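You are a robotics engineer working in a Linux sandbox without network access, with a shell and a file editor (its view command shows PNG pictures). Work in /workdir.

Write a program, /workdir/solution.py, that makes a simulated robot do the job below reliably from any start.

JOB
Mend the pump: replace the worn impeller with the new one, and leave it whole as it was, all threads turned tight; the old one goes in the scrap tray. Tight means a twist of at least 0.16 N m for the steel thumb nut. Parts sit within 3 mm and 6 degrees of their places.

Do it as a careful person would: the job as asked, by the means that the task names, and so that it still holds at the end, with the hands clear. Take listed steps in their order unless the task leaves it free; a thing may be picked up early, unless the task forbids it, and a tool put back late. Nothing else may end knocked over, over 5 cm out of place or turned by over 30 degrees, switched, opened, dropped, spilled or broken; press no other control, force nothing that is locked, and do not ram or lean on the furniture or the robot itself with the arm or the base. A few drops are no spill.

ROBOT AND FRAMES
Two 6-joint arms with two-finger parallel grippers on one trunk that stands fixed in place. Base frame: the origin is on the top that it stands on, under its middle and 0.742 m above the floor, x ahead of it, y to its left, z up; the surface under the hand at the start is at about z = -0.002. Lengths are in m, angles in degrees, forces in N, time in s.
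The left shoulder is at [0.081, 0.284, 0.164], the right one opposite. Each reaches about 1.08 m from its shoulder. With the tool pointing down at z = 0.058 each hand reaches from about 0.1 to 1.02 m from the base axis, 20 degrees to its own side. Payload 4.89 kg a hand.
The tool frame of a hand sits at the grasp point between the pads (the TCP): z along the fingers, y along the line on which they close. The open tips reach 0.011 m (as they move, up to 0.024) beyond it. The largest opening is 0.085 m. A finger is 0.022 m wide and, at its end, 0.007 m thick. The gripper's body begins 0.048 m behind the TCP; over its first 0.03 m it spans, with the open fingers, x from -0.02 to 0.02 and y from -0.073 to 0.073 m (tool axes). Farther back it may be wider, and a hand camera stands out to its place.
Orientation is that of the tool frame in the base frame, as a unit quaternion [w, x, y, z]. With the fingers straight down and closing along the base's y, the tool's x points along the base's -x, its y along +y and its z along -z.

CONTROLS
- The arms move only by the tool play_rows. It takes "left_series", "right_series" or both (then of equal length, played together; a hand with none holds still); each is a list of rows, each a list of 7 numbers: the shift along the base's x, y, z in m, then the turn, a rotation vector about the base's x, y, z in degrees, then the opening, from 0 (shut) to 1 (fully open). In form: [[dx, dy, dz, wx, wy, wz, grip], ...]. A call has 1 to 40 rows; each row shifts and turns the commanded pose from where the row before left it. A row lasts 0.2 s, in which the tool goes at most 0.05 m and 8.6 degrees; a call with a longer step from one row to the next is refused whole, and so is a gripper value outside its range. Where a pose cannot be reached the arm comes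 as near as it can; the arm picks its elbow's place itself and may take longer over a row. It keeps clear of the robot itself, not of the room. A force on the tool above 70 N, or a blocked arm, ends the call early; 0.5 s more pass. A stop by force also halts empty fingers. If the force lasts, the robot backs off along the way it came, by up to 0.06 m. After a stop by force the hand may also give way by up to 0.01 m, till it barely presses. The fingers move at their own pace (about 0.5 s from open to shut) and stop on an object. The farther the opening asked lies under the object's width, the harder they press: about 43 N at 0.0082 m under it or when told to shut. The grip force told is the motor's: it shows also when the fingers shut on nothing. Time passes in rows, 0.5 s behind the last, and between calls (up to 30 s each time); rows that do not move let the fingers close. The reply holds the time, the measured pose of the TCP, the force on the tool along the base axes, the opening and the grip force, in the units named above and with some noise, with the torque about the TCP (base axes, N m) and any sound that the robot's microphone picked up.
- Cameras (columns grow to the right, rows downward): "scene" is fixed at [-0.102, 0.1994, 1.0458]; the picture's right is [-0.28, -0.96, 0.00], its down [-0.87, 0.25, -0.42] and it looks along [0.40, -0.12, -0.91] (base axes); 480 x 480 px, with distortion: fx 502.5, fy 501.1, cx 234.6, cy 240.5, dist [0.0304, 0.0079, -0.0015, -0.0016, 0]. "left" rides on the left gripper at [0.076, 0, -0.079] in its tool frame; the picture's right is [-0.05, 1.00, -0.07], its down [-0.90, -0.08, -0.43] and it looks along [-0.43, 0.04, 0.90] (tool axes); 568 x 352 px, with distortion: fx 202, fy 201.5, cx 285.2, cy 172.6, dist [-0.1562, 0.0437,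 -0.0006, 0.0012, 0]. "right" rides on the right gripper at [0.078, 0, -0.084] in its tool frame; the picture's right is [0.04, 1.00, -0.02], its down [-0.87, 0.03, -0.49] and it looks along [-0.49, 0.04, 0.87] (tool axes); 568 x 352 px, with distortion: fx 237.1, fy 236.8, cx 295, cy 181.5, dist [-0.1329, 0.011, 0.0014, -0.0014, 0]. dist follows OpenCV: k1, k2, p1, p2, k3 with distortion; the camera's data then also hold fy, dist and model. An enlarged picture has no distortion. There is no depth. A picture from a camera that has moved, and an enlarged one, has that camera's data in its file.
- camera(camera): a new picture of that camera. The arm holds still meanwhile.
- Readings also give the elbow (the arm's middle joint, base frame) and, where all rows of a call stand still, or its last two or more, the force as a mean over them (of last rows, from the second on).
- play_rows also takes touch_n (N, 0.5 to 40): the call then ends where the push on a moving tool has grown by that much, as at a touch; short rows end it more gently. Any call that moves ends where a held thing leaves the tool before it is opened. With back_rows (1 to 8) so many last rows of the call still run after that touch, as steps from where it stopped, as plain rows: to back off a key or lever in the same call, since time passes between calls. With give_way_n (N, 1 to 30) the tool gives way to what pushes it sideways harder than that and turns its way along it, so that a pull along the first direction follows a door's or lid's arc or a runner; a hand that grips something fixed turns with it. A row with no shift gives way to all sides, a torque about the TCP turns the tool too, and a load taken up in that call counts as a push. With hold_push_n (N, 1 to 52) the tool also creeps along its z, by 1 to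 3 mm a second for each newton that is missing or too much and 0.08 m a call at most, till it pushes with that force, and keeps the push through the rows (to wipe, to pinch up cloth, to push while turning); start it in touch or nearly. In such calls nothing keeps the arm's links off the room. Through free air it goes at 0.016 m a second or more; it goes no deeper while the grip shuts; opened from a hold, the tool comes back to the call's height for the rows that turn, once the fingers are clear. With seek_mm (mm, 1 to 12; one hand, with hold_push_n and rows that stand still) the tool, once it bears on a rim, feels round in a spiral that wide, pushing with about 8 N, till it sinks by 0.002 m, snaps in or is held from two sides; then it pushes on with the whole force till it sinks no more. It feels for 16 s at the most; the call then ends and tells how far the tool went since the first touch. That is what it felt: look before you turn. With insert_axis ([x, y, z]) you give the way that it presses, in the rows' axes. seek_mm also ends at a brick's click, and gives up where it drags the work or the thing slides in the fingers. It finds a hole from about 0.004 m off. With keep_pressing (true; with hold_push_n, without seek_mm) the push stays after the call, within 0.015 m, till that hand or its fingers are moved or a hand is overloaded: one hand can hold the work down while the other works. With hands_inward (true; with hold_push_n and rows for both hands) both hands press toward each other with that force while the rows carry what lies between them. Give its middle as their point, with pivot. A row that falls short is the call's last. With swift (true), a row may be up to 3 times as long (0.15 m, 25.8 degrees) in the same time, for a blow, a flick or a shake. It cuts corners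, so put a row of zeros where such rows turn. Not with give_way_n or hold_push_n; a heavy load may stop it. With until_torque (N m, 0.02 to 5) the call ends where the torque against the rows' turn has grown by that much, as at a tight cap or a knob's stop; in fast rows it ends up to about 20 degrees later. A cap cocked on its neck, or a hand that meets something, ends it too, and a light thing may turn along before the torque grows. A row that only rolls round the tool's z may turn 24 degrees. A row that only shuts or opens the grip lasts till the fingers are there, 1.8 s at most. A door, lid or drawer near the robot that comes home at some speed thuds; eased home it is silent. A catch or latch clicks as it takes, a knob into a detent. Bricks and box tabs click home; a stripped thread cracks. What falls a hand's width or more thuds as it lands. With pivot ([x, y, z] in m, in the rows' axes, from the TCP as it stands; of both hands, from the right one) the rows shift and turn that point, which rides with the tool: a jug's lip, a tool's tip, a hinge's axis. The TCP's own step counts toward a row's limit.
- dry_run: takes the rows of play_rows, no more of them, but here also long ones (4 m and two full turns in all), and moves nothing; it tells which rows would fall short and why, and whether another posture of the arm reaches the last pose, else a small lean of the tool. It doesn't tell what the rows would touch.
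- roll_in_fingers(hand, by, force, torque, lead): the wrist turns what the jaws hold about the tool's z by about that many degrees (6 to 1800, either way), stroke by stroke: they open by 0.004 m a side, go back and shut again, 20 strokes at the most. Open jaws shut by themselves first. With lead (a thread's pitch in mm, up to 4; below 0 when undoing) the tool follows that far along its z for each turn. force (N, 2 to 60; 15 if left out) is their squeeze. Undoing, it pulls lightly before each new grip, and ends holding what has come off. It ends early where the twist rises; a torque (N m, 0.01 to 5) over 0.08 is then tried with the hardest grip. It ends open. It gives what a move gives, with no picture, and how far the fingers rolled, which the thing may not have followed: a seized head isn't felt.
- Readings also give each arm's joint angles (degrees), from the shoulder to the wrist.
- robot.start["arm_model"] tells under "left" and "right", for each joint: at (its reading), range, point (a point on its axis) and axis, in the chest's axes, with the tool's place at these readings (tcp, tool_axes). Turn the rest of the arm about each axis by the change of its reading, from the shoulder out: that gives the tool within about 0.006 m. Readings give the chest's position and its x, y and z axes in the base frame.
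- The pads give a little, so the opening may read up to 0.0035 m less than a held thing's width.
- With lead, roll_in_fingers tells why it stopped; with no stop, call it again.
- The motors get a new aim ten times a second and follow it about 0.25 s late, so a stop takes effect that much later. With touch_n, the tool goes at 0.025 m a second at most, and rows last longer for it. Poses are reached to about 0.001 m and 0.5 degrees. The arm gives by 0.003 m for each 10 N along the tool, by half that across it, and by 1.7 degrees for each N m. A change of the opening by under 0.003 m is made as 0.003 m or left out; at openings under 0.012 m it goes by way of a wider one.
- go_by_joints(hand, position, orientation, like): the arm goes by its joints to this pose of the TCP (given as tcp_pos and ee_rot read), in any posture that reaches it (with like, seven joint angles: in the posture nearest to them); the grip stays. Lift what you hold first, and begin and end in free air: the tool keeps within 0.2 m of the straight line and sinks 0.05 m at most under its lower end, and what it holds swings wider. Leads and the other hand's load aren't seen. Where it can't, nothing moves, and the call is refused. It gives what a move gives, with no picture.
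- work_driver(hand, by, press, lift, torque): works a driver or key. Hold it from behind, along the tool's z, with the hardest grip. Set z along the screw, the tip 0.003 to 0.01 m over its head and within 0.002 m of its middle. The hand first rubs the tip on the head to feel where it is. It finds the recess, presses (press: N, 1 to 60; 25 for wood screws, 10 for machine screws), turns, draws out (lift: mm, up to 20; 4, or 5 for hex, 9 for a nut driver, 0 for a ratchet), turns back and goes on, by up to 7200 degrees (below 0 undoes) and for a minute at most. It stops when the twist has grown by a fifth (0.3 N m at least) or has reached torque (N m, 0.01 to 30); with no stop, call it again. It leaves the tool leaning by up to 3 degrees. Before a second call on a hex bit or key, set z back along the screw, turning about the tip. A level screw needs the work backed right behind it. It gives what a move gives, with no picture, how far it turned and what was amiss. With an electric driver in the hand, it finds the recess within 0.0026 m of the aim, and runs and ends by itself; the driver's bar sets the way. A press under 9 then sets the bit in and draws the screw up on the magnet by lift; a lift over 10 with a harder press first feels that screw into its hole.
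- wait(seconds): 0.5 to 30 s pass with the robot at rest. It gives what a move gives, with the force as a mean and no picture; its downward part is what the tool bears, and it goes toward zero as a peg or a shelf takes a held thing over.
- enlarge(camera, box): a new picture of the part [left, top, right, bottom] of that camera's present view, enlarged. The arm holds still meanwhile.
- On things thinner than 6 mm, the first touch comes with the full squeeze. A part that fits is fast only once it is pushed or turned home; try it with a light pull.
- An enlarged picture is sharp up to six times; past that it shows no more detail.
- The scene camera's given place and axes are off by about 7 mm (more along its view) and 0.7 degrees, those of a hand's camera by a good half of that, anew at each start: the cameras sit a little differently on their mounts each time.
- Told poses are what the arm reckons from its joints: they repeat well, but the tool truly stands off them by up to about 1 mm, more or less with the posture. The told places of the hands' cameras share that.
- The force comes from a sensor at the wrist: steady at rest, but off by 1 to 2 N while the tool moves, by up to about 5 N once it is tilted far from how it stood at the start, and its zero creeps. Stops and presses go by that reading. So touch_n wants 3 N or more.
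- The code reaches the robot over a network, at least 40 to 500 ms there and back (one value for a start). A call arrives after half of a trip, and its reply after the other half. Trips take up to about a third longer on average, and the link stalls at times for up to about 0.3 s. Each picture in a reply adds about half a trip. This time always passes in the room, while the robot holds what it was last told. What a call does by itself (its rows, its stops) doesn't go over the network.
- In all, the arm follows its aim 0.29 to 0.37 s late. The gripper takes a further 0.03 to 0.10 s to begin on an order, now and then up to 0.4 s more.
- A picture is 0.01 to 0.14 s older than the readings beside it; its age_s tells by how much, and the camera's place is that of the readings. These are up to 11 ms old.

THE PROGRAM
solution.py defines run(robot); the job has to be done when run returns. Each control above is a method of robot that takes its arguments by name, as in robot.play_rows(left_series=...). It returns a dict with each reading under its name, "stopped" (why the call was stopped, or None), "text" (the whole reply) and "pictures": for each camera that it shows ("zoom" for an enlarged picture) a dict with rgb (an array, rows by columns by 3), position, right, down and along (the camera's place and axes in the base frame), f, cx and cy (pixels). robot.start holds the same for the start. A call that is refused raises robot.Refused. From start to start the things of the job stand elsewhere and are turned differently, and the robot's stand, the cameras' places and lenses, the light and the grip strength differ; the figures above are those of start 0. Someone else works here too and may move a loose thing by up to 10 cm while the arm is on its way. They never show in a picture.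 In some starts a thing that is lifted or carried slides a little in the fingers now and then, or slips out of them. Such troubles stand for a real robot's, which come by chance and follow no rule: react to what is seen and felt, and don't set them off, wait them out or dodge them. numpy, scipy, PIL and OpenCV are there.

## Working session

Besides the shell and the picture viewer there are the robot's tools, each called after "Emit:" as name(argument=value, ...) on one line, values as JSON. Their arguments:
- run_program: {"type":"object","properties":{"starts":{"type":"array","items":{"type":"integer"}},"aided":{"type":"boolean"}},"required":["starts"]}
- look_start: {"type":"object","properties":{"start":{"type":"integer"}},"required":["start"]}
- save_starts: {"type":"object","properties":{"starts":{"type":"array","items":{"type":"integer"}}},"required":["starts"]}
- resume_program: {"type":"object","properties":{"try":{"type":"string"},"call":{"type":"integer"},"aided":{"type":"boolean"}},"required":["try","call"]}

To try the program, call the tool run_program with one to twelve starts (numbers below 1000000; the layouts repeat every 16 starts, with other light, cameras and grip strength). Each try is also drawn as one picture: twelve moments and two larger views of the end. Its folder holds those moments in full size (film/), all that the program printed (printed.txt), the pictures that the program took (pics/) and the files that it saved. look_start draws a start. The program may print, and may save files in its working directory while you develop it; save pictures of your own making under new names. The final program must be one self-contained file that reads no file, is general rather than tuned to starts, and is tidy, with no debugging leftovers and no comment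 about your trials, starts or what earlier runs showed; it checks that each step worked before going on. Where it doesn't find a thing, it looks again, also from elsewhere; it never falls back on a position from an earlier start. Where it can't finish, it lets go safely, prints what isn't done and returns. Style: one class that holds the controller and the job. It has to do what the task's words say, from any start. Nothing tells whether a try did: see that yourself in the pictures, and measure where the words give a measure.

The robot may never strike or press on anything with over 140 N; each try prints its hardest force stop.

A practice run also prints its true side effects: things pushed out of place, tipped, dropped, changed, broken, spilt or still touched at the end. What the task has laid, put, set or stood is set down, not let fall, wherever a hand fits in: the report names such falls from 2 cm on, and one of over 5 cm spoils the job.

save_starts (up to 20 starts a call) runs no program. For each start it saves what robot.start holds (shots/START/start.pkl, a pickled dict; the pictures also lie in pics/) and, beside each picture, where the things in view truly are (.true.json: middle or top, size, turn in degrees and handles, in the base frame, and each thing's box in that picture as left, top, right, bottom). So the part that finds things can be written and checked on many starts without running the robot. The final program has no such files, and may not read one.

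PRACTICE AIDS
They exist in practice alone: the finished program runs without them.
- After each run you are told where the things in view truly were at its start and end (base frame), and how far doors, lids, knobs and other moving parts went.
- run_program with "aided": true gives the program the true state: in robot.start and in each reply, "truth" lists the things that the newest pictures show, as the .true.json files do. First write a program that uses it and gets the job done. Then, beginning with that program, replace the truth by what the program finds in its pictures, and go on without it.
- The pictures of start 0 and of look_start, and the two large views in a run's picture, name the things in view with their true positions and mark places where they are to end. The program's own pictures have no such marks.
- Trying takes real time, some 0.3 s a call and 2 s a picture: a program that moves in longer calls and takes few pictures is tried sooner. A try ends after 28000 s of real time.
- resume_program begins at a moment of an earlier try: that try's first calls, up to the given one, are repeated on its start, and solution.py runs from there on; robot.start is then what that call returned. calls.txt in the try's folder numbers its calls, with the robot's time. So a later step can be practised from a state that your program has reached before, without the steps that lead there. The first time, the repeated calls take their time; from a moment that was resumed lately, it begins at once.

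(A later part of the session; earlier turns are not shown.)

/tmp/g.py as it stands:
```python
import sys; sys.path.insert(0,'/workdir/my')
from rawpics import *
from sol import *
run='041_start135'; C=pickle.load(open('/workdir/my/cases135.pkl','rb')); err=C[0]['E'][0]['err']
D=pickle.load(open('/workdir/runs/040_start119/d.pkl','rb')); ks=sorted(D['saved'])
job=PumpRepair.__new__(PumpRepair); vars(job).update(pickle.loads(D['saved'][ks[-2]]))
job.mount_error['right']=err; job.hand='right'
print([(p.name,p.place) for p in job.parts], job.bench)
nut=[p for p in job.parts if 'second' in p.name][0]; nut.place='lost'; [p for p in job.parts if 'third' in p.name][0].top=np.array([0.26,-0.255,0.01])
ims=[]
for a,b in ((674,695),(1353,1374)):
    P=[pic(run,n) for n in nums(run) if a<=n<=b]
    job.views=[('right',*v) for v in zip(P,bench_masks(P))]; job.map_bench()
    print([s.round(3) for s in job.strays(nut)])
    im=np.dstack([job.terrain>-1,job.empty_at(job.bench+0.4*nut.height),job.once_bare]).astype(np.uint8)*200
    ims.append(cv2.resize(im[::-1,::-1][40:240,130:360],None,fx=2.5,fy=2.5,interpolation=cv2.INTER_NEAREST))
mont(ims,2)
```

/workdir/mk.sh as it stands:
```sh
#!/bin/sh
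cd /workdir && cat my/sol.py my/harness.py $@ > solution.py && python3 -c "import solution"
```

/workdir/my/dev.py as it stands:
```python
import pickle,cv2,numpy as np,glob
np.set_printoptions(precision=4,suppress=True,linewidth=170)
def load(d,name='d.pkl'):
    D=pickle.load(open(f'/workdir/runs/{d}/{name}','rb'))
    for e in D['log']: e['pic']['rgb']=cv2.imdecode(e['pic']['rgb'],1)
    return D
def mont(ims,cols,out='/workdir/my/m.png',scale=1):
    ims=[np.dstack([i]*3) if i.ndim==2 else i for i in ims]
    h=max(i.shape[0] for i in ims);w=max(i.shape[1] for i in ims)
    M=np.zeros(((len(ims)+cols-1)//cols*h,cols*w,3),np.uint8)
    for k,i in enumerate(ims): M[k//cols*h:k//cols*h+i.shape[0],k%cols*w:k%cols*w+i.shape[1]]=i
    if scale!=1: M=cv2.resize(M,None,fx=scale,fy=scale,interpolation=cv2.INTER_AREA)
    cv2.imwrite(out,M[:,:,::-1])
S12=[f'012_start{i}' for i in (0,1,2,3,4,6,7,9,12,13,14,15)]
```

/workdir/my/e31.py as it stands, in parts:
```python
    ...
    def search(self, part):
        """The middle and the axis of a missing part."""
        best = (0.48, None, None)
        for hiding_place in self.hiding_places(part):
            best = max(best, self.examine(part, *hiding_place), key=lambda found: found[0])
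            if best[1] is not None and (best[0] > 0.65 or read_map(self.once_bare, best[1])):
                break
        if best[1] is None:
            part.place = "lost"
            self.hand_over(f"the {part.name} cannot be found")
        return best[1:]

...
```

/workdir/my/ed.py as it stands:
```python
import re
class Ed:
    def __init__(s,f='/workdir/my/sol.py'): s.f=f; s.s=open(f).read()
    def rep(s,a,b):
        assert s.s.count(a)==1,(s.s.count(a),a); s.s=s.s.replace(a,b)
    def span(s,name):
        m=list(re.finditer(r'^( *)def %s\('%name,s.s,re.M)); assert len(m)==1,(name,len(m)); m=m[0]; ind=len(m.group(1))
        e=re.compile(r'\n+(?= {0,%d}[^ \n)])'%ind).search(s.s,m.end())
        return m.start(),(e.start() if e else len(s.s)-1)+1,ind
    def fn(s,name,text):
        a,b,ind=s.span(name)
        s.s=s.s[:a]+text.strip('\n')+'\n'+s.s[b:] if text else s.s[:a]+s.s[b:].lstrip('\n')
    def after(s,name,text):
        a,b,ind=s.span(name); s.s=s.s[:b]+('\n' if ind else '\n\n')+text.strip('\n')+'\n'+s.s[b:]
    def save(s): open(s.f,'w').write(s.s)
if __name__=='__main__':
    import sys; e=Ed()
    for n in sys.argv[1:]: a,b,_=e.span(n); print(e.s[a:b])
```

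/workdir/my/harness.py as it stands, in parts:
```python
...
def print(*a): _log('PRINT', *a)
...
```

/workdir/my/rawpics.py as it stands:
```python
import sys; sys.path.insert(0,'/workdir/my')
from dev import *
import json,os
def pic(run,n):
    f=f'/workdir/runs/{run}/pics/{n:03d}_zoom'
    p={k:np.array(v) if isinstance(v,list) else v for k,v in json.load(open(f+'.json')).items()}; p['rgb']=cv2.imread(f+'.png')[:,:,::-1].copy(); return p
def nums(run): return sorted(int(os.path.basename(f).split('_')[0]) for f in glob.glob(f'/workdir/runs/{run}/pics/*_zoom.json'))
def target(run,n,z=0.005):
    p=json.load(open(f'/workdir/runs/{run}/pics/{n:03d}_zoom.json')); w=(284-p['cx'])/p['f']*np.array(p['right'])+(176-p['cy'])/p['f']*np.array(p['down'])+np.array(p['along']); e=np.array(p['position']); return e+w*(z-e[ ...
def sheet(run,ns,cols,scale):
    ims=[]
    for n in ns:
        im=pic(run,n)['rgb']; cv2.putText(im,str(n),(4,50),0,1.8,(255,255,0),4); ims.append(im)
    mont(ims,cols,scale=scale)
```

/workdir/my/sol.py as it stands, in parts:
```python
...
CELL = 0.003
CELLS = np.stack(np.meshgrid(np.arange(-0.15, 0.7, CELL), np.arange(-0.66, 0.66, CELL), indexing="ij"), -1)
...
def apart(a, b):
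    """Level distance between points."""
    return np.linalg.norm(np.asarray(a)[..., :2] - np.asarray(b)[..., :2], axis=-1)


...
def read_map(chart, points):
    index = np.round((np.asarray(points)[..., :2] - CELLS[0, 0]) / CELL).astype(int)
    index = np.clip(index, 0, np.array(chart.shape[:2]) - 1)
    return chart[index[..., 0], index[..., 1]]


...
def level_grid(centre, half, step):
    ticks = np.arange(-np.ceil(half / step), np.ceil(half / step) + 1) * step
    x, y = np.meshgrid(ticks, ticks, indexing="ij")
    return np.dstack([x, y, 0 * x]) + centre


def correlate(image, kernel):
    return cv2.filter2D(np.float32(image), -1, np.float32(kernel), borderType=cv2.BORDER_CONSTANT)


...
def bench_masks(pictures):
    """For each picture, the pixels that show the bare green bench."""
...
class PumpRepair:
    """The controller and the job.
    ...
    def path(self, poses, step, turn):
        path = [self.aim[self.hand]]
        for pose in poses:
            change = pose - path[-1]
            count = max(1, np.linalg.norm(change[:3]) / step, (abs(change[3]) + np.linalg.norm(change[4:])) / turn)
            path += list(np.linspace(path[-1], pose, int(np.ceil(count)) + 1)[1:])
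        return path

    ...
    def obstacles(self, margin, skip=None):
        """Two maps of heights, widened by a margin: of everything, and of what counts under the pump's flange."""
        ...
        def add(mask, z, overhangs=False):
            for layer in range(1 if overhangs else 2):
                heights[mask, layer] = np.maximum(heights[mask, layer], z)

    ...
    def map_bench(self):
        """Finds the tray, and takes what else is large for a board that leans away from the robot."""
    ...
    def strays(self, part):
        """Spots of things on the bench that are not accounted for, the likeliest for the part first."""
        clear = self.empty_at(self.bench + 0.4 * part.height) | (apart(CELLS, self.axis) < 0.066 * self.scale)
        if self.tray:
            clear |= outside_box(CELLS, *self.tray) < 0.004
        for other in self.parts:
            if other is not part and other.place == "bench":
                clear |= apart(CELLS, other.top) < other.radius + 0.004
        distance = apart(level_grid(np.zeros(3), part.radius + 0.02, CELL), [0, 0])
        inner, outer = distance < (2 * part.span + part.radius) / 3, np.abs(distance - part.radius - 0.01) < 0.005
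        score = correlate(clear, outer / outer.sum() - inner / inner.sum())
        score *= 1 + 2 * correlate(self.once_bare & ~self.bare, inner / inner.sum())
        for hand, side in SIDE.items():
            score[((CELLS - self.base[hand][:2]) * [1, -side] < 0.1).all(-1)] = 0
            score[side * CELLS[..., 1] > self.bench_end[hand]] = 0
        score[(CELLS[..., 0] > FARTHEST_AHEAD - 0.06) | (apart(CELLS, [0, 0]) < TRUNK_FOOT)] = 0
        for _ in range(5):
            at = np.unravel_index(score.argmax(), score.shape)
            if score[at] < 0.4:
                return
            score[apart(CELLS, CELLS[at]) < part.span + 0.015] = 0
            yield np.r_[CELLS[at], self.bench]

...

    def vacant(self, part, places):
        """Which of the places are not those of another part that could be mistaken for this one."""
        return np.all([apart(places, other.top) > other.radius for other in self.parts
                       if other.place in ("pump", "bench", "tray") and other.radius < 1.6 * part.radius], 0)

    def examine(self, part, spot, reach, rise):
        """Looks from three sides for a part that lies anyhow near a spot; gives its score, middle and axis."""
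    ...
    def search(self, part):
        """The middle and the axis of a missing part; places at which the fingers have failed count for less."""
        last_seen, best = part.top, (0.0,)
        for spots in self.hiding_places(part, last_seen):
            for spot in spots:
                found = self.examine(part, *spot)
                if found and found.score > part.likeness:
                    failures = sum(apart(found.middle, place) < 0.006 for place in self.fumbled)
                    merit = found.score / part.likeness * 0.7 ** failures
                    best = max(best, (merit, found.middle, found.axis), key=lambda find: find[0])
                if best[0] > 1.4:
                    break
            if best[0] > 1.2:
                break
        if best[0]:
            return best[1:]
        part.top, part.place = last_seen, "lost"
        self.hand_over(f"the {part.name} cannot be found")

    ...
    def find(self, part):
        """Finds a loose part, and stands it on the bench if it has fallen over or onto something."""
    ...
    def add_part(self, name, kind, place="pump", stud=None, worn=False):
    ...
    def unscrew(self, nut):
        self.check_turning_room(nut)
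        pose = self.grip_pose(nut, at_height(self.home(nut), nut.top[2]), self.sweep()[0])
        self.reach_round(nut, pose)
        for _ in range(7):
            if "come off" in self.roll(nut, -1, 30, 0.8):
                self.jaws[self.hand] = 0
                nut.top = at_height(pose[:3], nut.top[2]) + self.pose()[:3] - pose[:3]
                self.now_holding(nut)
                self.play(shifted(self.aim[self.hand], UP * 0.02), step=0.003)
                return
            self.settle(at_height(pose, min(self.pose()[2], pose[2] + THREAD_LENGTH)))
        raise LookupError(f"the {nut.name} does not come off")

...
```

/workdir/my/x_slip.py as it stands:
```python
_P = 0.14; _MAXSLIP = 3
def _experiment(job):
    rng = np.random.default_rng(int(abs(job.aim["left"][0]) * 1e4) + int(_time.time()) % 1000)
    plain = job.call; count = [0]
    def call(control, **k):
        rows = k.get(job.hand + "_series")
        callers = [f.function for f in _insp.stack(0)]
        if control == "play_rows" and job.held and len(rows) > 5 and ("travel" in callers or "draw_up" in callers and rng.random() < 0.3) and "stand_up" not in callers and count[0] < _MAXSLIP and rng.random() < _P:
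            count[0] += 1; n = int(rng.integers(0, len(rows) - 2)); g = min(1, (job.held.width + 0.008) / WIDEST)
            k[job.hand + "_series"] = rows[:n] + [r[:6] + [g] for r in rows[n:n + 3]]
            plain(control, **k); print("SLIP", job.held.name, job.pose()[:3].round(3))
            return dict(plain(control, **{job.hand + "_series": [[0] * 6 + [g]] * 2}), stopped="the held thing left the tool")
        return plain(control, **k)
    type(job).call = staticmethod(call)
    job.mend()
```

View /workdir/my/m.png

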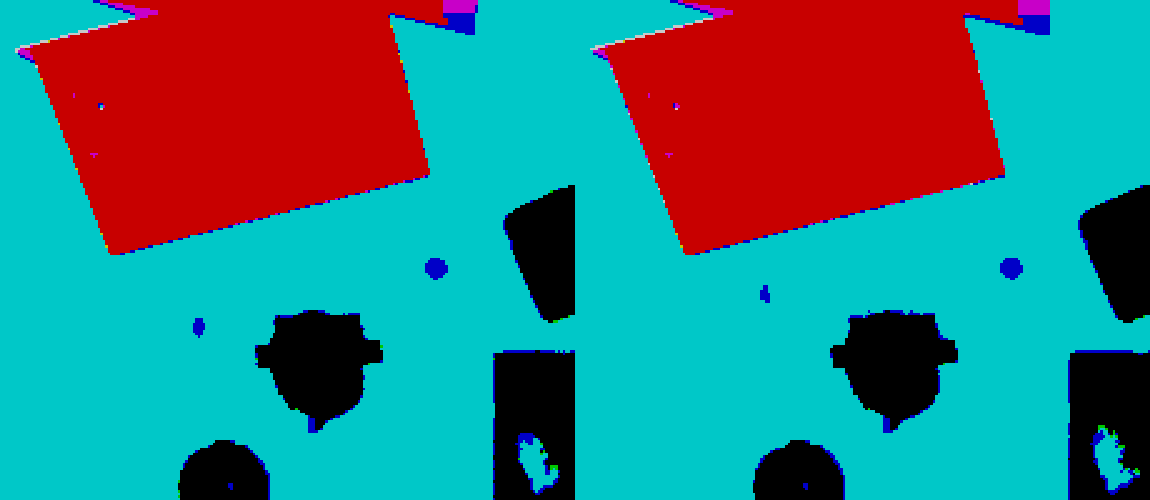

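```bash
cd /workdir/my; cp sol.py sol_v12.py; cat > /tmp/x.py <<'E'
from ed import *
e=Ed()
e.rep('''        inner, outer = distance < (2 * part.span + part.radius) / 3, np.abs(distance - part.radius - 0.01) < 0.005
        score = correlate(clear, outer / outer.sum() - inner / inner.sum())
        score *= 1 + 2 * correlate(self.once_bare & ~self.bare, inner / inner.sum())
''','''        core, whole, around = (mask / mask.sum() for mask in (
            distance < 0.45 * part.height, distance < (2 * part.span + part.radius) / 3,
            np.abs(distance - part.radius - 0.01) < 0.005))
        score = np.maximum(correlate(~clear, whole - around), correlate(~clear, 0.7 * core + 0.3 * whole - 3 * around))
        score *= 1 + 2 * correlate(self.once_bare & ~self.bare, (core + whole) / 2)
''')
e.rep('''        for _ in range(5):
            at = np.unravel_index(score.argmax(), score.shape)
            if score[at] < 0.4:''','''        for _ in range(7):
            at = np.unravel_index(score.argmax(), score.shape)
            if score[at] < 0.3:''')
e.fn("vacant",'''    def vacant(self, part, places):
        """Which of the places are not those of another part, or of its hub, that could be mistaken for this one."""
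        return np.all([apart(places, other.top) > (other.radius if other.radius < 1.6 * part.radius else 0.01)
                       for other in self.parts if other.place in ("pump", "bench", "tray")], 0)
''')
e.rep('''        """The middle and the axis of a missing part; places at which the fingers have failed count for less."""
''','''        """The middle and the axis of a missing part.

        A find counts for more where the bench has been bare, and for less where the fingers have failed.
        """
''')
e.rep('''                if found and found.score > part.likeness:
                    failures = sum(apart(found.middle, place) < 0.006 for place in self.fumbled)
                    merit = found.score / part.likeness * 0.7 ** failures
                    best = max(best, (merit, found.middle, found.axis), key=lambda find: find[0])
''','''                if not found:
                    continue
                in_the_open = read_map(self.once_bare, level_grid(found.middle, part.span, CELL)).all()
                merit = found.score / part.likeness * (1.3 if in_the_open and spot[0][2] == self.bench else 1)
                if merit > 1:
                    merit *= 0.7 ** sum(apart(found.middle, place) < 0.006 for place in self.fumbled)
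                    best = max(best, (merit, found.middle, found.axis), key=lambda find: find[0])
''')
e.save()
E
PYTHONPATH=. python3 /tmp/x.py; cat > evalstrays.py <<'E'
import sys,os,importlib; sys.path.insert(0,'/workdir/my')
from dev import *
from multiprocessing import Pool
from collections import Counter
cv2.setNumThreads(1)
mods=[importlib.import_module(m) for m in sys.argv[1:]]
def one(run):
    sol=mods[-1]; D=pickle.load(open(f'/workdir/runs/{run}/d.pkl','rb')); ks=sorted(D['saved']); out=[]
    if len(ks)<3: return out
    job=sol.PumpRepair.__new__(sol.PumpRepair); vars(job).update(pickle.loads(D['saved'][ks[1]]))
    S=[]
    for e in D['log']:
        if e['tag'][0]=='survey':
            if not S or e['n']-S[-1][-1]['n']>9 or len(S[-1])==8: S.append([])
            S[-1].append(e)
    seen=set(); job.once_bare=job.once_bare&False
    for k,E in enumerate(S[:9]):
        if E[0]['truth'] is None or len(E)<4: continue
        P=[dict(e['pic'],rgb=cv2.imdecode(e['pic']['rgb'],1)) for e in E]
        job.views=[(E[0]['hand'],*v) for v in zip(P,sol.bench_masks(P))]; job.map_bench()
        T={tuple(o['centre']):o for e in E for o in e['truth'] if 'centre' in o and any(q in o['name'] for q in sol.SHAPES) and -0.02<o['centre'][2]<0.05 and 'worn' not in o['name']}
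        job.parts=[]
        for c,o in T.items():
            p=job.add_part('x',[q for q in sol.SHAPES if q in o['name']][0],'bench'); p.top=np.array(c); p.tilt=o['tilt']
        for p in job.parts:
            if tuple(p.top) in seen: continue
            seen.add(tuple(p.top)); ranks=[]
            for m in mods:
                sp=list(m.PumpRepair.strays(job,p)); ranks.append(next((i for i,s in enumerate(sp) if np.abs(s-p.top)[:2].max()<0.016),9))
            out.append((run,E[0]['n'],p.kind,p.tilt,p.top,tuple(ranks)))
    return out
runs=[os.path.basename(r) for r in sorted(glob.glob('/workdir/runs/03[289]_*'))]
with Pool(2) as p: R=sum(p.map(one,runs),[])
print(Counter(r[-1] for r in R))
for r in R:
    if max(r[-1]): print(*r)
E
export OMP_NUM_THREADS=1 OPENBLAS_NUM_THREADS=1; time python3 evalstrays.py sol_v12 sol; cd ..; python3 /tmp/g.py
```

```text
Counter({(0, 0): 187, (1, 1): 5, (9, 9): 4, (9, 0): 2, (0, 1): 2, (3, 0): 1})
032_start10 358 cap 0 [ 0.301  0.075 -0.002] (1, 1)
032_start3 532 nut 0 [0.256 0.253 0.   ] (9, 9)
038_start0 457 nut 0 [0.303 0.002 0.005] (9, 9)
038_start1 262 nut 90 [0.151 0.017 0.008] (3, 0)
038_start1 543 nut 90 [0.152 0.017 0.008] (9, 0)
038_start13 514 nut 0 [0.241 0.212 0.   ] (9, 9)
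038_start14 233 cap 0 [ 0.268  0.179 -0.002] (1, 1)
038_start8 272 impeller 0 [0.3   0.072 0.008] (0, 1)
038_start9 267 cap 0 [ 0.3  -0.03  0.  ] (1, 1)
038_start9 267 impeller 0 [0.197 0.139 0.001] (0, 1)
039_start15 271 cap 180 [0.264 0.049 0.004] (1, 1)
039_start2 246 nut 0 [0.224 0.185 0.006] (9, 9)
039_start6 187 nut 90 [ 0.183 -0.006  0.007] (9, 0)
039_start9 829 nut 0 [0.273 0.134 0.   ] (1, 1)
[('housing', 'pump'), ('first thumb nut', 'pump'), ('second thumb nut', 'bench'), ('third thumb nut', 'bench'), ('shaft cap', 'pump'), ('worn impeller', 'tray'), ('new impeller', 'pump')] -0.004109143100759799
[array([ 0.189,  0.03 , -0.004]), array([ 0.072, -0.108, -0.004]), array([ 0.516,  0.234, -0.004]), array([ 0.096, -0.153, -0.004]), array([ 0.231, -0.474, -0.004]), array([ 0.378, -0.234, -0.004]), array([-0.009,  0.309, -0.004])]
[array([ 0.228,  0.042, -0.004]), array([ 0.072, -0.108, -0.004]), array([ 0.516,  0.231, -0.004]), array([-0.006,  0.306, -0.004]), array([ 0.093, -0.15 , -0.004]), array([ 0.219, -0.447, -0.004]), array([ 0.156, -0.042, -0.004])]
real	0m52.665s
user	1m34.373s
sys	0m2.722s
```

```bash
cd /workdir; for x in "032_start3 532 560" "038_start0 457 485" "038_start13 514 542"; do set -- $x; python3 - $1 $2 $3 <<'E'
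import sys,pickle
D=pickle.load(open(f'/workdir/runs/{sys.argv[1]}/d.pkl','rb'))['log']
print(sys.argv[1],sorted({(o['name'][-7:],tuple(o['centre'])) for e in D if int(sys.argv[2])<=e['n']<=int(sys.argv[3]) and e['tag'][0]=='survey' for o in e['truth'] if 'centre' in o and o['centre'][2]<0.05 and 'tray' not in o['name']}))
E
done; awk 'length>120{print FILENAME": "FNR": "length}' my/sol.py; python3 my/ed.py search strays | head -70
```

```text
032_start3 [('housing', (0.223, 0.283, 0.03)), ('mpeller', (0.167, -0.069, 0.005)), ('umb nut', (0.256, 0.043, 0.0)), ('umb nut', (0.256, 0.253, 0.0)), ('umb nut', (0.299, 0.106, 0.0))]
038_start0 [('housing', (0.313, -0.023, 0.038)), ('mpeller', (0.106, -0.168, 0.009)), ('umb nut', (0.12, -0.063, 0.005)), ('umb nut', (0.242, 0.18, 0.005)), ('umb nut', (0.303, 0.002, 0.005))]
038_start13 [('housing', (0.247, 0.165, 0.039)), ('mpeller', (0.15, -0.163, 0.005)), ('umb nut', (0.149, -0.047, 0.0)), ('umb nut', (0.241, 0.212, 0.0)), ('umb nut', (0.259, 0.106, 0.0))]
    def search(self, part):
        """The middle and the axis of a missing part.

        A find counts for more where the bench has been bare, and for less where the fingers have failed.
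        """
        last_seen, best = part.top, (0.0,)
        for spots in self.hiding_places(part, last_seen):
            for spot in spots:
                found = self.examine(part, *spot)
                if not found:
                    continue
                in_the_open = read_map(self.once_bare, level_grid(found.middle, part.span, CELL)).all()
                merit = found.score / part.likeness * (1.3 if in_the_open and spot[0][2] == self.bench else 1)
                if merit > 1:
                    merit *= 0.7 ** sum(apart(found.middle, place) < 0.006 for place in self.fumbled)
                    best = max(best, (merit, found.middle, found.axis), key=lambda find: find[0])
                if best[0] > 1.4:
                    break
            if best[0] > 1.2:
                break
        if best[0]:
            return best[1:]
        part.top, part.place = last_seen, "lost"
        self.hand_over(f"the {part.name} cannot be found")

    def strays(self, part):
        """Spots of things on the bench that are not accounted for, the likeliest for the part first."""
        clear = self.empty_at(self.bench + 0.4 * part.height) | (apart(CELLS, self.axis) < 0.066 * self.scale)
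        if self.tray:
            clear |= outside_box(CELLS, *self.tray) < 0.004
        for other in self.parts:
            if other is not part and other.place == "bench":
                clear |= apart(CELLS, other.top) < other.radius + 0.004
        distance = apart(level_grid(np.zeros(3), part.radius + 0.02, CELL), [0, 0])
        core, whole, around = (mask / mask.sum() for mask in (
            distance < 0.45 * part.height, distance < (2 * part.span + part.radius) / 3,
            np.abs(distance - part.radius - 0.01) < 0.005))
        score = np.maximum(correlate(~clear, whole - around), correlate(~clear, 0.7 * core + 0.3 * whole - 3 * around))
        score *= 1 + 2 * correlate(self.once_bare & ~self.bare, (core + whole) / 2)
        for hand, side in SIDE.items():
            score[((CELLS - self.base[hand][:2]) * [1, -side] < 0.1).all(-1)] = 0
            score[side * CELLS[..., 1] > self.bench_end[hand]] = 0
        score[(CELLS[..., 0] > FARTHEST_AHEAD - 0.06) | (apart(CELLS, [0, 0]) < TRUNK_FOOT)] = 0
        for _ in range(7):
            at = np.unravel_index(score.argmax(), score.shape)
            if score[at] < 0.3:
                return
            score[apart(CELLS, CELLS[at]) < part.span + 0.015] = 0
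            yield np.r_[CELLS[at], self.bench]
```

```bash
cd /workdir/my; cat > /tmp/x.py <<'E'
from ed import *
e=Ed()
e.rep("clear |= apart(CELLS, other.top) < other.radius + 0.004","clear |= apart(CELLS, other.top) < other.span + 0.005")
e.rep('''            for spot in spots:
                found = self.examine(part, *spot)
''','''            for spot, reach, rise in spots:
                found = self.examine(part, spot, reach, rise)
''')
e.rep("spot[0][2] == self.bench else 1)","spot[2] == self.bench else 1)")
e.save()
E
PYTHONPATH=. python3 /tmp/x.py; export OMP_NUM_THREADS=1 OPENBLAS_NUM_THREADS=1; python3 evalstrays.py sol_v12 sol | head -1; cd ..; ./mk.sh my/x_slip.py
```

```text
Counter({(0, 0): 163, (0, 1): 24, (1, 0): 4, (9, 9): 2, (9, 0): 2, (0, 4): 2, (9, 2): 1, (3, 0): 1, (9, 1): 1, (1, 1): 1})
```

```bash
cd /workdir/my; cat > /tmp/x.py <<'E'
from ed import *
e=Ed()
e.rep('''                in_the_open = read_map(self.once_bare, level_grid(found.middle, part.span, CELL)).all()
                merit = found.score / part.likeness * (1.3 if in_the_open and spot[2] == self.bench else 1)
''','''                open_bench = self.once_bare & (self.obstacles(0, part)[..., 0] < self.bench + 0.001)
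                in_the_open = read_map(open_bench, level_grid(found.middle, part.span, CELL)).all()
                merit = found.score / part.likeness * (1.3 if in_the_open else 1)
''')
e.save()
E
PYTHONPATH=. python3 /tmp/x.py; cd ..; ./mk.sh my/x_slip.py
```

```text
(no output)
```

Emit:
run_program(starts=[5,7,10,12,23,20,19,22,29,31,17,135], aided=true)

```text
start 5: the program ran to its end; ended at 1633 s after 666 calls; force stops 0; side effects: none; picture: runs/042_start5/film.png
truly, at the start (base frame, m): new impeller middle [0.268, 0.122, 0.002], turned -141.0 degrees; pump housing middle [0.176, 0.015, 0.101], turned -97.0 degrees; shaft cap middle [0.176, 0.015, 0.092], turned -97.0 degrees; steel thumb nut middle [0.231, 0.008, 0.116], turned -97.0 degrees; steel thumb nut middle [0.154, 0.066, 0.116], turned 86.0 degrees; steel thumb nut middle [0.143, -0.03, 0.116], turned 177.0 degrees; worn impeller middle [0.176, 0.015, 0.077], turned -97.0 degrees; scrap top [0.181, -0.163, -0.002], turned -67.0 degrees; leaflet middle [0.454, -0.1, 0.119], turned -97.0 degrees
truly, at the end (base frame, m): new impeller middle [0.176, 0.015, 0.077], turned -97.0 degrees; pump housing middle [0.175, 0.014, 0.101], turned -97.0 degrees; shaft cap middle [0.176, 0.015, 0.092], turned -98.0 degrees; steel thumb nut middle [0.231, 0.008, 0.116], turned -72.0 degrees; steel thumb nut middle [0.154, 0.066, 0.116], turned -39.0 degrees; steel thumb nut middle [0.143, -0.03, 0.116], turned 61.0 degrees; worn impeller middle [0.184, -0.162, 0.006], turned -125.0 degrees; scrap top [0.181, -0.163, -0.002], turned -67.0 degrees
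563 1389.5 SLIP third thumb nut [0.281 0.005 0.089]
664 1627.9 The pump is mended.

start 7: the program ran to its end; ended at 2249 s after 1241 calls; force stops 0; side effects: none; picture: runs/042_start7/film.png
truly, at the start (base frame, m): new impeller middle [0.243, -0.177, 0.004], turned -14.0 degrees; pump housing middle [0.158, -0.114, 0.109], turned -88.0 degrees; steel thumb nut middle [0.216, -0.111, 0.126], turned 170.0 degrees; steel thumb nut middle [0.127, -0.065, 0.124], turned -88.0 degrees; steel thumb nut middle [0.131, -0.166, 0.126], turned 170.0 degrees; scrap top [0.281, -0.406, 0.0], turned 23.0 degrees; leaflet middle [0.412, -0.034, 0.121], turned -76.0 degrees; scrap tray middle [0.281, -0.406, 0.011], turned 23.0 degrees
truly, at the end (base frame, m): new impeller middle [0.158, -0.114, 0.083], turned -27.0 degrees; pump housing middle [0.158, -0.114, 0.109], turned -87.0 degrees; steel thumb nut middle [0.216, -0.111, 0.124], turned -24.0 degrees; steel thumb nut middle [0.127, -0.065, 0.124], turned 69.0 degrees; steel thumb nut middle [0.131, -0.166, 0.124], turned -41.0 degrees; worn impeller middle [0.312, -0.394, 0.008], turned -125.0 degrees; scrap top [0.281, -0.406, 0.0], turned 23.0 degrees
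293 775.6 fingers did not close on new impeller
436 904.9 new impeller cannot be gripped squarely
537 1031.5 SLIP shaft cap [ 0.162 -0.096 0.146]
950 1860.5 SLIP third thumb nut [ 0.202 -0.216 0.122]
990 1899.5 arm does not get where it has to (out of reach)
1015 1921.9 arm does not get where it has to (out of reach)
1021 1930.4 third thumb nut's stud is out of reach
1037 1953.2 arm does not get where it has to (out of reach)
1123 2005.1 something is in way of third thumb nut
1193 2050.0 third thumb nut cannot be gripped squarely
1239 2244.5 The pump is mended.

start 10: the program ran to its end; ended at 2016 s after 706 calls; force stops 0; side effects: none; picture: runs/042_start10/film.png
truly, at the start (base frame, m): new impeller middle [0.247, -0.066, -0.001], turned -55.0 degrees; pump housing middle [0.188, 0.122, 0.093], turned -89.0 degrees; shaft cap middle [0.188, 0.122, 0.084], turned -89.0 degrees; steel thumb nut middle [0.24, 0.122, 0.107], turned -45.0 degrees; steel thumb nut middle [0.161, 0.167, 0.107], turned -102.0 degrees; steel thumb nut middle [0.162, 0.076, 0.108], turned 4.0 degrees; worn impeller middle [0.188, 0.122, 0.07], turned -89.0 degrees; scrap top [0.084, -0.166, -0.005], turned -110.0 degrees; leaflet middle [0.502, 0.235, 0.125], turned -98.0 degrees
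truly, at the end (base frame, m): new impeller middle [0.188, 0.122, 0.07], turned -89.0 degrees; pump housing middle [0.188, 0.122, 0.093], turned -90.0 degrees; shaft cap middle [0.188, 0.122, 0.084], turned 88.0 degrees; steel thumb nut middle [0.24, 0.122, 0.106], turned 168.0 degrees; steel thumb nut middle [0.161, 0.167, 0.106], turned -41.0 degrees; steel thumb nut middle [0.162, 0.076, 0.106], turned -124.0 degrees; worn impeller middle [0.085, -0.168, 0.003], turned -80.0 degrees; scrap top [0.084, -0.166, -0.005], turned -110.0 degrees
396 1119.1 SLIP housing [0.205 0.154 0.204]
704 2009.8 The pump is mended.

start 12: the program ran to its end; ended at 1749 s after 684 calls; force stops 0; side effects: none; picture: runs/042_start12/film.png
truly, at the start (base frame, m): new impeller middle [0.326, -0.085, 0.002], turned 108.0 degrees; pump housing middle [0.19, 0.078, 0.099], turned -90.0 degrees; steel thumb nut middle [0.244, 0.078, 0.113], turned -90.0 degrees; steel thumb nut middle [0.163, 0.125, 0.114], turned -91.0 degrees; steel thumb nut middle [0.162, 0.031, 0.114], turned -32.0 degrees; worn impeller middle [0.19, 0.078, 0.076], turned -90.0 degrees; scrap top [0.131, -0.143, -0.002], turned -78.0 degrees; leaflet middle [0.512, 0.037, 0.133], turned -88.0 degrees
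truly, at the end (base frame, m): new impeller middle [0.19, 0.078, 0.076], turned 89.0 degrees; pump housing middle [0.19, 0.077, 0.099], turned -90.0 degrees; shaft cap middle [0.19, 0.078, 0.09], turned -106.0 degrees; steel thumb nut middle [0.244, 0.078, 0.113], turned 20.0 degrees; steel thumb nut middle [0.163, 0.125, 0.113], turned -62.0 degrees; steel thumb nut middle [0.162, 0.031, 0.113], turned -97.0 degrees; worn impeller middle [0.132, -0.143, 0.006], turned -50.0 degrees; scrap top [0.131, -0.143, -0.002], turned -78.0 degrees
221 724.1 SLIP shaft cap [0.286 0.023 0.113]
276 805.1 SLIP new impeller [0.234 0.026 0.126]
391 977.6 shaft cap cannot be gripped squarely
616 1531.5 SLIP third thumb nut [ 0.218 -0.036 0.094]
682 1744.3 The pump is mended.

start 23: the program ran to its end; ended at 2065 s after 853 calls; force stops 0; side effects: none; picture: runs/042_start23/film.png
truly, at the start (base frame, m): new impeller middle [0.243, -0.177, 0.004], turned -14.0 degrees; pump housing middle [0.158, -0.114, 0.109], turned -88.0 degrees; steel thumb nut middle [0.216, -0.111, 0.126], turned 170.0 degrees; steel thumb nut middle [0.127, -0.065, 0.124], turned -88.0 degrees; scrap top [0.281, -0.406, 0.0], turned 23.0 degrees; leaflet middle [0.412, -0.034, 0.121], turned -76.0 degrees; scrap tray middle [0.281, -0.406, 0.011], turned 23.0 degrees
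truly, at the end (base frame, m): new impeller middle [0.158, -0.114, 0.083], turned -87.0 degrees; pump housing middle [0.158, -0.114, 0.109], turned -87.0 degrees; steel thumb nut middle [0.216, -0.111, 0.124], turned -30.0 degrees; steel thumb nut middle [0.127, -0.065, 0.124], turned 88.0 degrees; steel thumb nut middle [0.131, -0.166, 0.124], turned -18.0 degrees; worn impeller middle [0.31, -0.395, 0.008], turned -125.0 degrees; scrap top [0.281, -0.406, 0.0], turned 23.0 degrees
221 763.7 SLIP shaft cap [ 0.185 -0.017 0.125]
624 1463.7 SLIP second thumb nut [ 0.133 -0.012 0.167]
851 2059.9 The pump is mended.

start 20: the program ran to its end; ended at 1834 s after 668 calls; force stops 0; side effects: none; picture: runs/042_start20/film.png
truly, at the start (base frame, m): new impeller middle [0.219, -0.209, 0.004], turned -141.0 degrees; pump housing middle [0.174, -0.08, 0.112], turned -94.0 degrees; shaft cap middle [0.173, -0.079, 0.102], turned -94.0 degrees; steel thumb nut middle [0.233, -0.084, 0.13], turned -92.0 degrees; steel thumb nut middle [0.147, -0.025, 0.129], turned -179.0 degrees; steel thumb nut middle [0.14, -0.129, 0.128], turned -94.0 degrees; worn impeller middle [0.173, -0.079, 0.086], turned -94.0 degrees; scrap top [0.012, -0.21, 0.0], turned -94.0 degrees; leaflet middle [0.433, -0.144, 0.121], turned -92.0 degrees
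truly, at the end (base frame, m): new impeller middle [0.173, -0.08, 0.086], turned -154.0 degrees; pump housing middle [0.174, -0.08, 0.112], turned -94.0 degrees; shaft cap middle [0.173, -0.079, 0.102], turned -101.0 degrees; steel thumb nut middle [0.233, -0.084, 0.128], turned -17.0 degrees; steel thumb nut middle [0.147, -0.025, 0.128], turned -158.0 degrees; steel thumb nut middle [0.14, -0.129, 0.128], turned 25.0 degrees; worn impeller middle [0.016, -0.21, 0.008], turned -64.0 degrees; scrap top [0.012, -0.21, 0.0], turned -94.0 degrees
666 1829.1 The pump is mended.

start 19: the program ran to its end; ended at 1835 s after 736 calls; force stops 0; side effects: none; picture: runs/042_start19/film.png
truly, at the start (base frame, m): new impeller middle [0.022, 0.128, 0.001], turned -16.0 degrees; pump housing middle [0.176, 0.151, 0.099], turned -87.0 degrees; steel thumb nut middle [0.23, 0.154, 0.114], turned 35.0 degrees; steel thumb nut middle [0.151, 0.102, 0.114], turned -87.0 degrees; scrap top [0.169, -0.069, -0.003], turned 19.0 degrees; leaflet middle [0.496, 0.168, 0.132], turned -91.0 degrees
truly, at the end (base frame, m): pump housing middle [0.175, 0.15, 0.099], turned -86.0 degrees; steel thumb nut middle [0.23, 0.154, 0.114], turned 25.0 degrees; steel thumb nut middle [0.145, 0.197, 0.114], turned 100.0 degrees; steel thumb nut middle [0.151, 0.102, 0.114], turned -105.0 degrees; worn impeller middle [0.171, -0.068, 0.005], turned -40.0 degrees; scrap top [0.169, -0.069, -0.003], turned 19.0 degrees
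156 363.1 second thumb nut's stud is out of reach
391 916.6 new impeller cannot be gripped squarely
632 1407.7 second thumb nut's stud is out of reach
734 1829.0 The pump is mended.

start 22: the program ran to its end; ended at 2403 s after 964 calls; force stops 0; side effects: none; picture: runs/042_start22/film.png
truly, at the start (base frame, m): pump housing middle [0.201, 0.099, 0.097], turned -95.0 degrees; steel thumb nut middle [0.253, 0.095, 0.112], turned 179.0 degrees; steel thumb nut middle [0.171, 0.057, 0.112], turned 108.0 degrees; scrap top [0.105, -0.118, 0.0], turned -1.0 degrees; leaflet middle [0.53, 0.129, 0.137], turned -105.0 degrees
truly, at the end (base frame, m): pump housing middle [0.201, 0.099, 0.097], turned -95.0 degrees; steel thumb nut middle [0.253, 0.095, 0.111], turned -167.0 degrees; steel thumb nut middle [0.179, 0.147, 0.111], turned -111.0 degrees; steel thumb nut middle [0.171, 0.057, 0.111], turned 111.0 degrees; worn impeller middle [0.104, -0.115, 0.008], turned -60.0 degrees; scrap top [0.105, -0.118, 0.0], turned -1.0 degrees
171 563.1 SLIP second thumb nut [ 0.207 -0.023 0.066]
261 863.9 SLIP housing [0.253 0.151 0.206]
333 973.0 SLIP shaft cap [0.212 0.066 0.134]
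390 1072.7 fingers did not close on new impeller
479 1219.9 new impeller cannot be gripped squarely
640 1474.7 housing's place is out of reach
670 1525.9 housing has slid in fingers
697 1568.9 housing has slid in fingers
728 1624.6 housing has slid in fingers
860 1966.9 second thumb nut cannot be gripped squarely
962 2397.5 The pump is mended.

start 29: the program ran to its end; ended at 1563 s after 602 calls; force stops 0; side effects: none; picture: runs/042_start29/film.png
truly, at the start (base frame, m): new impeller middle [0.224, -0.044, 0.001], turned 139.0 degrees; pump housing middle [0.161, 0.084, 0.098], turned -95.0 degrees; steel thumb nut middle [0.214, 0.08, 0.113], turned -157.0 degrees; steel thumb nut middle [0.137, 0.134, 0.114], turned 36.0 degrees; steel thumb nut middle [0.129, 0.04, 0.113], turned 23.0 degrees; scrap top [0.149, -0.159, -0.003], turned -38.0 degrees; leaflet middle [0.409, -0.047, 0.136], turned -103.0 degrees
truly, at the end (base frame, m): new impeller middle [0.16, 0.085, 0.075], turned 146.0 degrees; pump housing middle [0.161, 0.084, 0.098], turned -95.0 degrees; steel thumb nut middle [0.214, 0.08, 0.112], turned -67.0 degrees; steel thumb nut middle [0.137, 0.134, 0.112], turned -176.0 degrees; steel thumb nut middle [0.129, 0.04, 0.112], turned 47.0 degrees; worn impeller middle [0.149, -0.159, 0.005], turned -100.0 degrees; scrap top [0.149, -0.159, -0.003], turned -38.0 degrees
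600 1558.3 The pump is mended.

start 31: the program ran to its end; ended at 1653 s after 910 calls; force stops 0; side effects: none; picture: runs/042_start31/film.png
truly, at the start (base frame, m): new impeller middle [0.129, 0.187, 0.005], turned -61.0 degrees; pump housing middle [0.196, 0.061, 0.1], turned -89.0 degrees; shaft cap middle [0.195, 0.061, 0.092], turned -89.0 degrees; steel thumb nut middle [0.249, 0.062, 0.114], turned -89.0 degrees; steel thumb nut middle [0.168, 0.106, 0.114], turned -89.0 degrees; steel thumb nut middle [0.17, 0.014, 0.115], turned -103.0 degrees; worn impeller middle [0.195, 0.061, 0.077], turned -89.0 degrees; scrap top [0.269, -0.113, 0.001], turned -23.0 degrees; leaflet middle [0.502, 0.182, 0.131], turned -83.0 degrees; scrap tray middle [0.269, -0.113, 0.012], turned -23.0 degrees
truly, at the end (base frame, m): new impeller middle [0.195, 0.06, 0.077], turned -89.0 degrees; pump housing middle [0.195, 0.06, 0.1], turned -89.0 degrees; shaft cap middle [0.195, 0.061, 0.092], turned -75.0 degrees; steel thumb nut middle [0.249, 0.062, 0.114], turned -5.0 degrees; steel thumb nut middle [0.168, 0.106, 0.114], turned -64.0 degrees; steel thumb nut middle [0.17, 0.014, 0.114], turned -116.0 degrees; worn impeller middle [0.27, -0.115, 0.009], turned -85.0 degrees; scrap top [0.269, -0.113, 0.001], turned -23.0 degrees
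482 772.0 new impeller cannot be gripped squarely
577 897.2 SLIP shaft cap [0.229 0.052 0.167]
908 1647.7 The pump is mended.

start 17: the program ran to its end; ended at 2604 s after 2875 calls; force stops 0; side effects: none; picture: runs/042_start17/film.png
truly, at the start (base frame, m): new impeller middle [0.348, 0.12, 0.004], turned 42.0 degrees; pump housing middle [0.189, 0.136, 0.1], turned -93.0 degrees; steel thumb nut middle [0.242, 0.132, 0.114], turned -93.0 degrees; steel thumb nut middle [0.164, 0.184, 0.114], turned -93.0 degrees; steel thumb nut middle [0.159, 0.091, 0.114], turned -93.0 degrees; scrap top [0.055, -0.148, 0.001], turned -54.0 degrees; leaflet middle [0.525, 0.164, 0.139], turned -96.0 degrees
truly, at the end (base frame, m): new impeller middle [0.188, 0.136, 0.077], turned 27.0 degrees; pump housing middle [0.189, 0.135, 0.1], turned -94.0 degrees; shaft cap middle [0.188, 0.136, 0.092], turned -95.0 degrees; steel thumb nut middle [0.242, 0.132, 0.114], turned -51.0 degrees; steel thumb nut middle [0.164, 0.184, 0.114], turned -134.0 degrees; steel thumb nut middle [0.159, 0.091, 0.114], turned -102.0 degrees; worn impeller middle [0.057, -0.146, 0.008], turned -115.0 degrees; scrap top [0.055, -0.148, 0.001], turned -54.0 degrees
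148 306.9 SLIP first thumb nut [0.183 0.21 0.168]
1017 1240.3 first thumb nut is out of reach
1409 1330.1 first thumb nut is out of reach
2210 1868.3 first thumb nut is out of reach
2715 2046.5 first thumb nut cannot be gripped squarely
2873 2598.4 The pump is mended.

start 135: the program ran to its end; ended at 1749 s after 628 calls; force stops 0; side effects: none; picture: runs/042_start135/film.png
truly, at the start (base frame, m): new impeller middle [0.243, -0.177, 0.004], turned -14.0 degrees; pump housing middle [0.158, -0.114, 0.109], turned -88.0 degrees; steel thumb nut middle [0.216, -0.111, 0.126], turned 170.0 degrees; steel thumb nut middle [0.127, -0.065, 0.124], turned -88.0 degrees; steel thumb nut middle [0.131, -0.166, 0.126], turned 170.0 degrees; scrap top [0.281, -0.406, 0.0], turned 23.0 degrees; leaflet middle [0.412, -0.034, 0.121], turned -76.0 degrees; scrap tray middle [0.281, -0.406, 0.011], turned 23.0 degrees
truly, at the end (base frame, m): new impeller middle [0.158, -0.114, 0.083], turned -87.0 degrees; pump housing middle [0.158, -0.114, 0.109], turned -87.0 degrees; steel thumb nut middle [0.216, -0.111, 0.124], turned -29.0 degrees; steel thumb nut middle [0.127, -0.065, 0.124], turned 59.0 degrees; steel thumb nut middle [0.131, -0.166, 0.124], turned -25.0 degrees; worn impeller middle [0.311, -0.393, 0.008], turned -125.0 degrees; scrap top [0.281, -0.406, 0.0], turned 23.0 degrees
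626 1744.0 The pump is mended.
```

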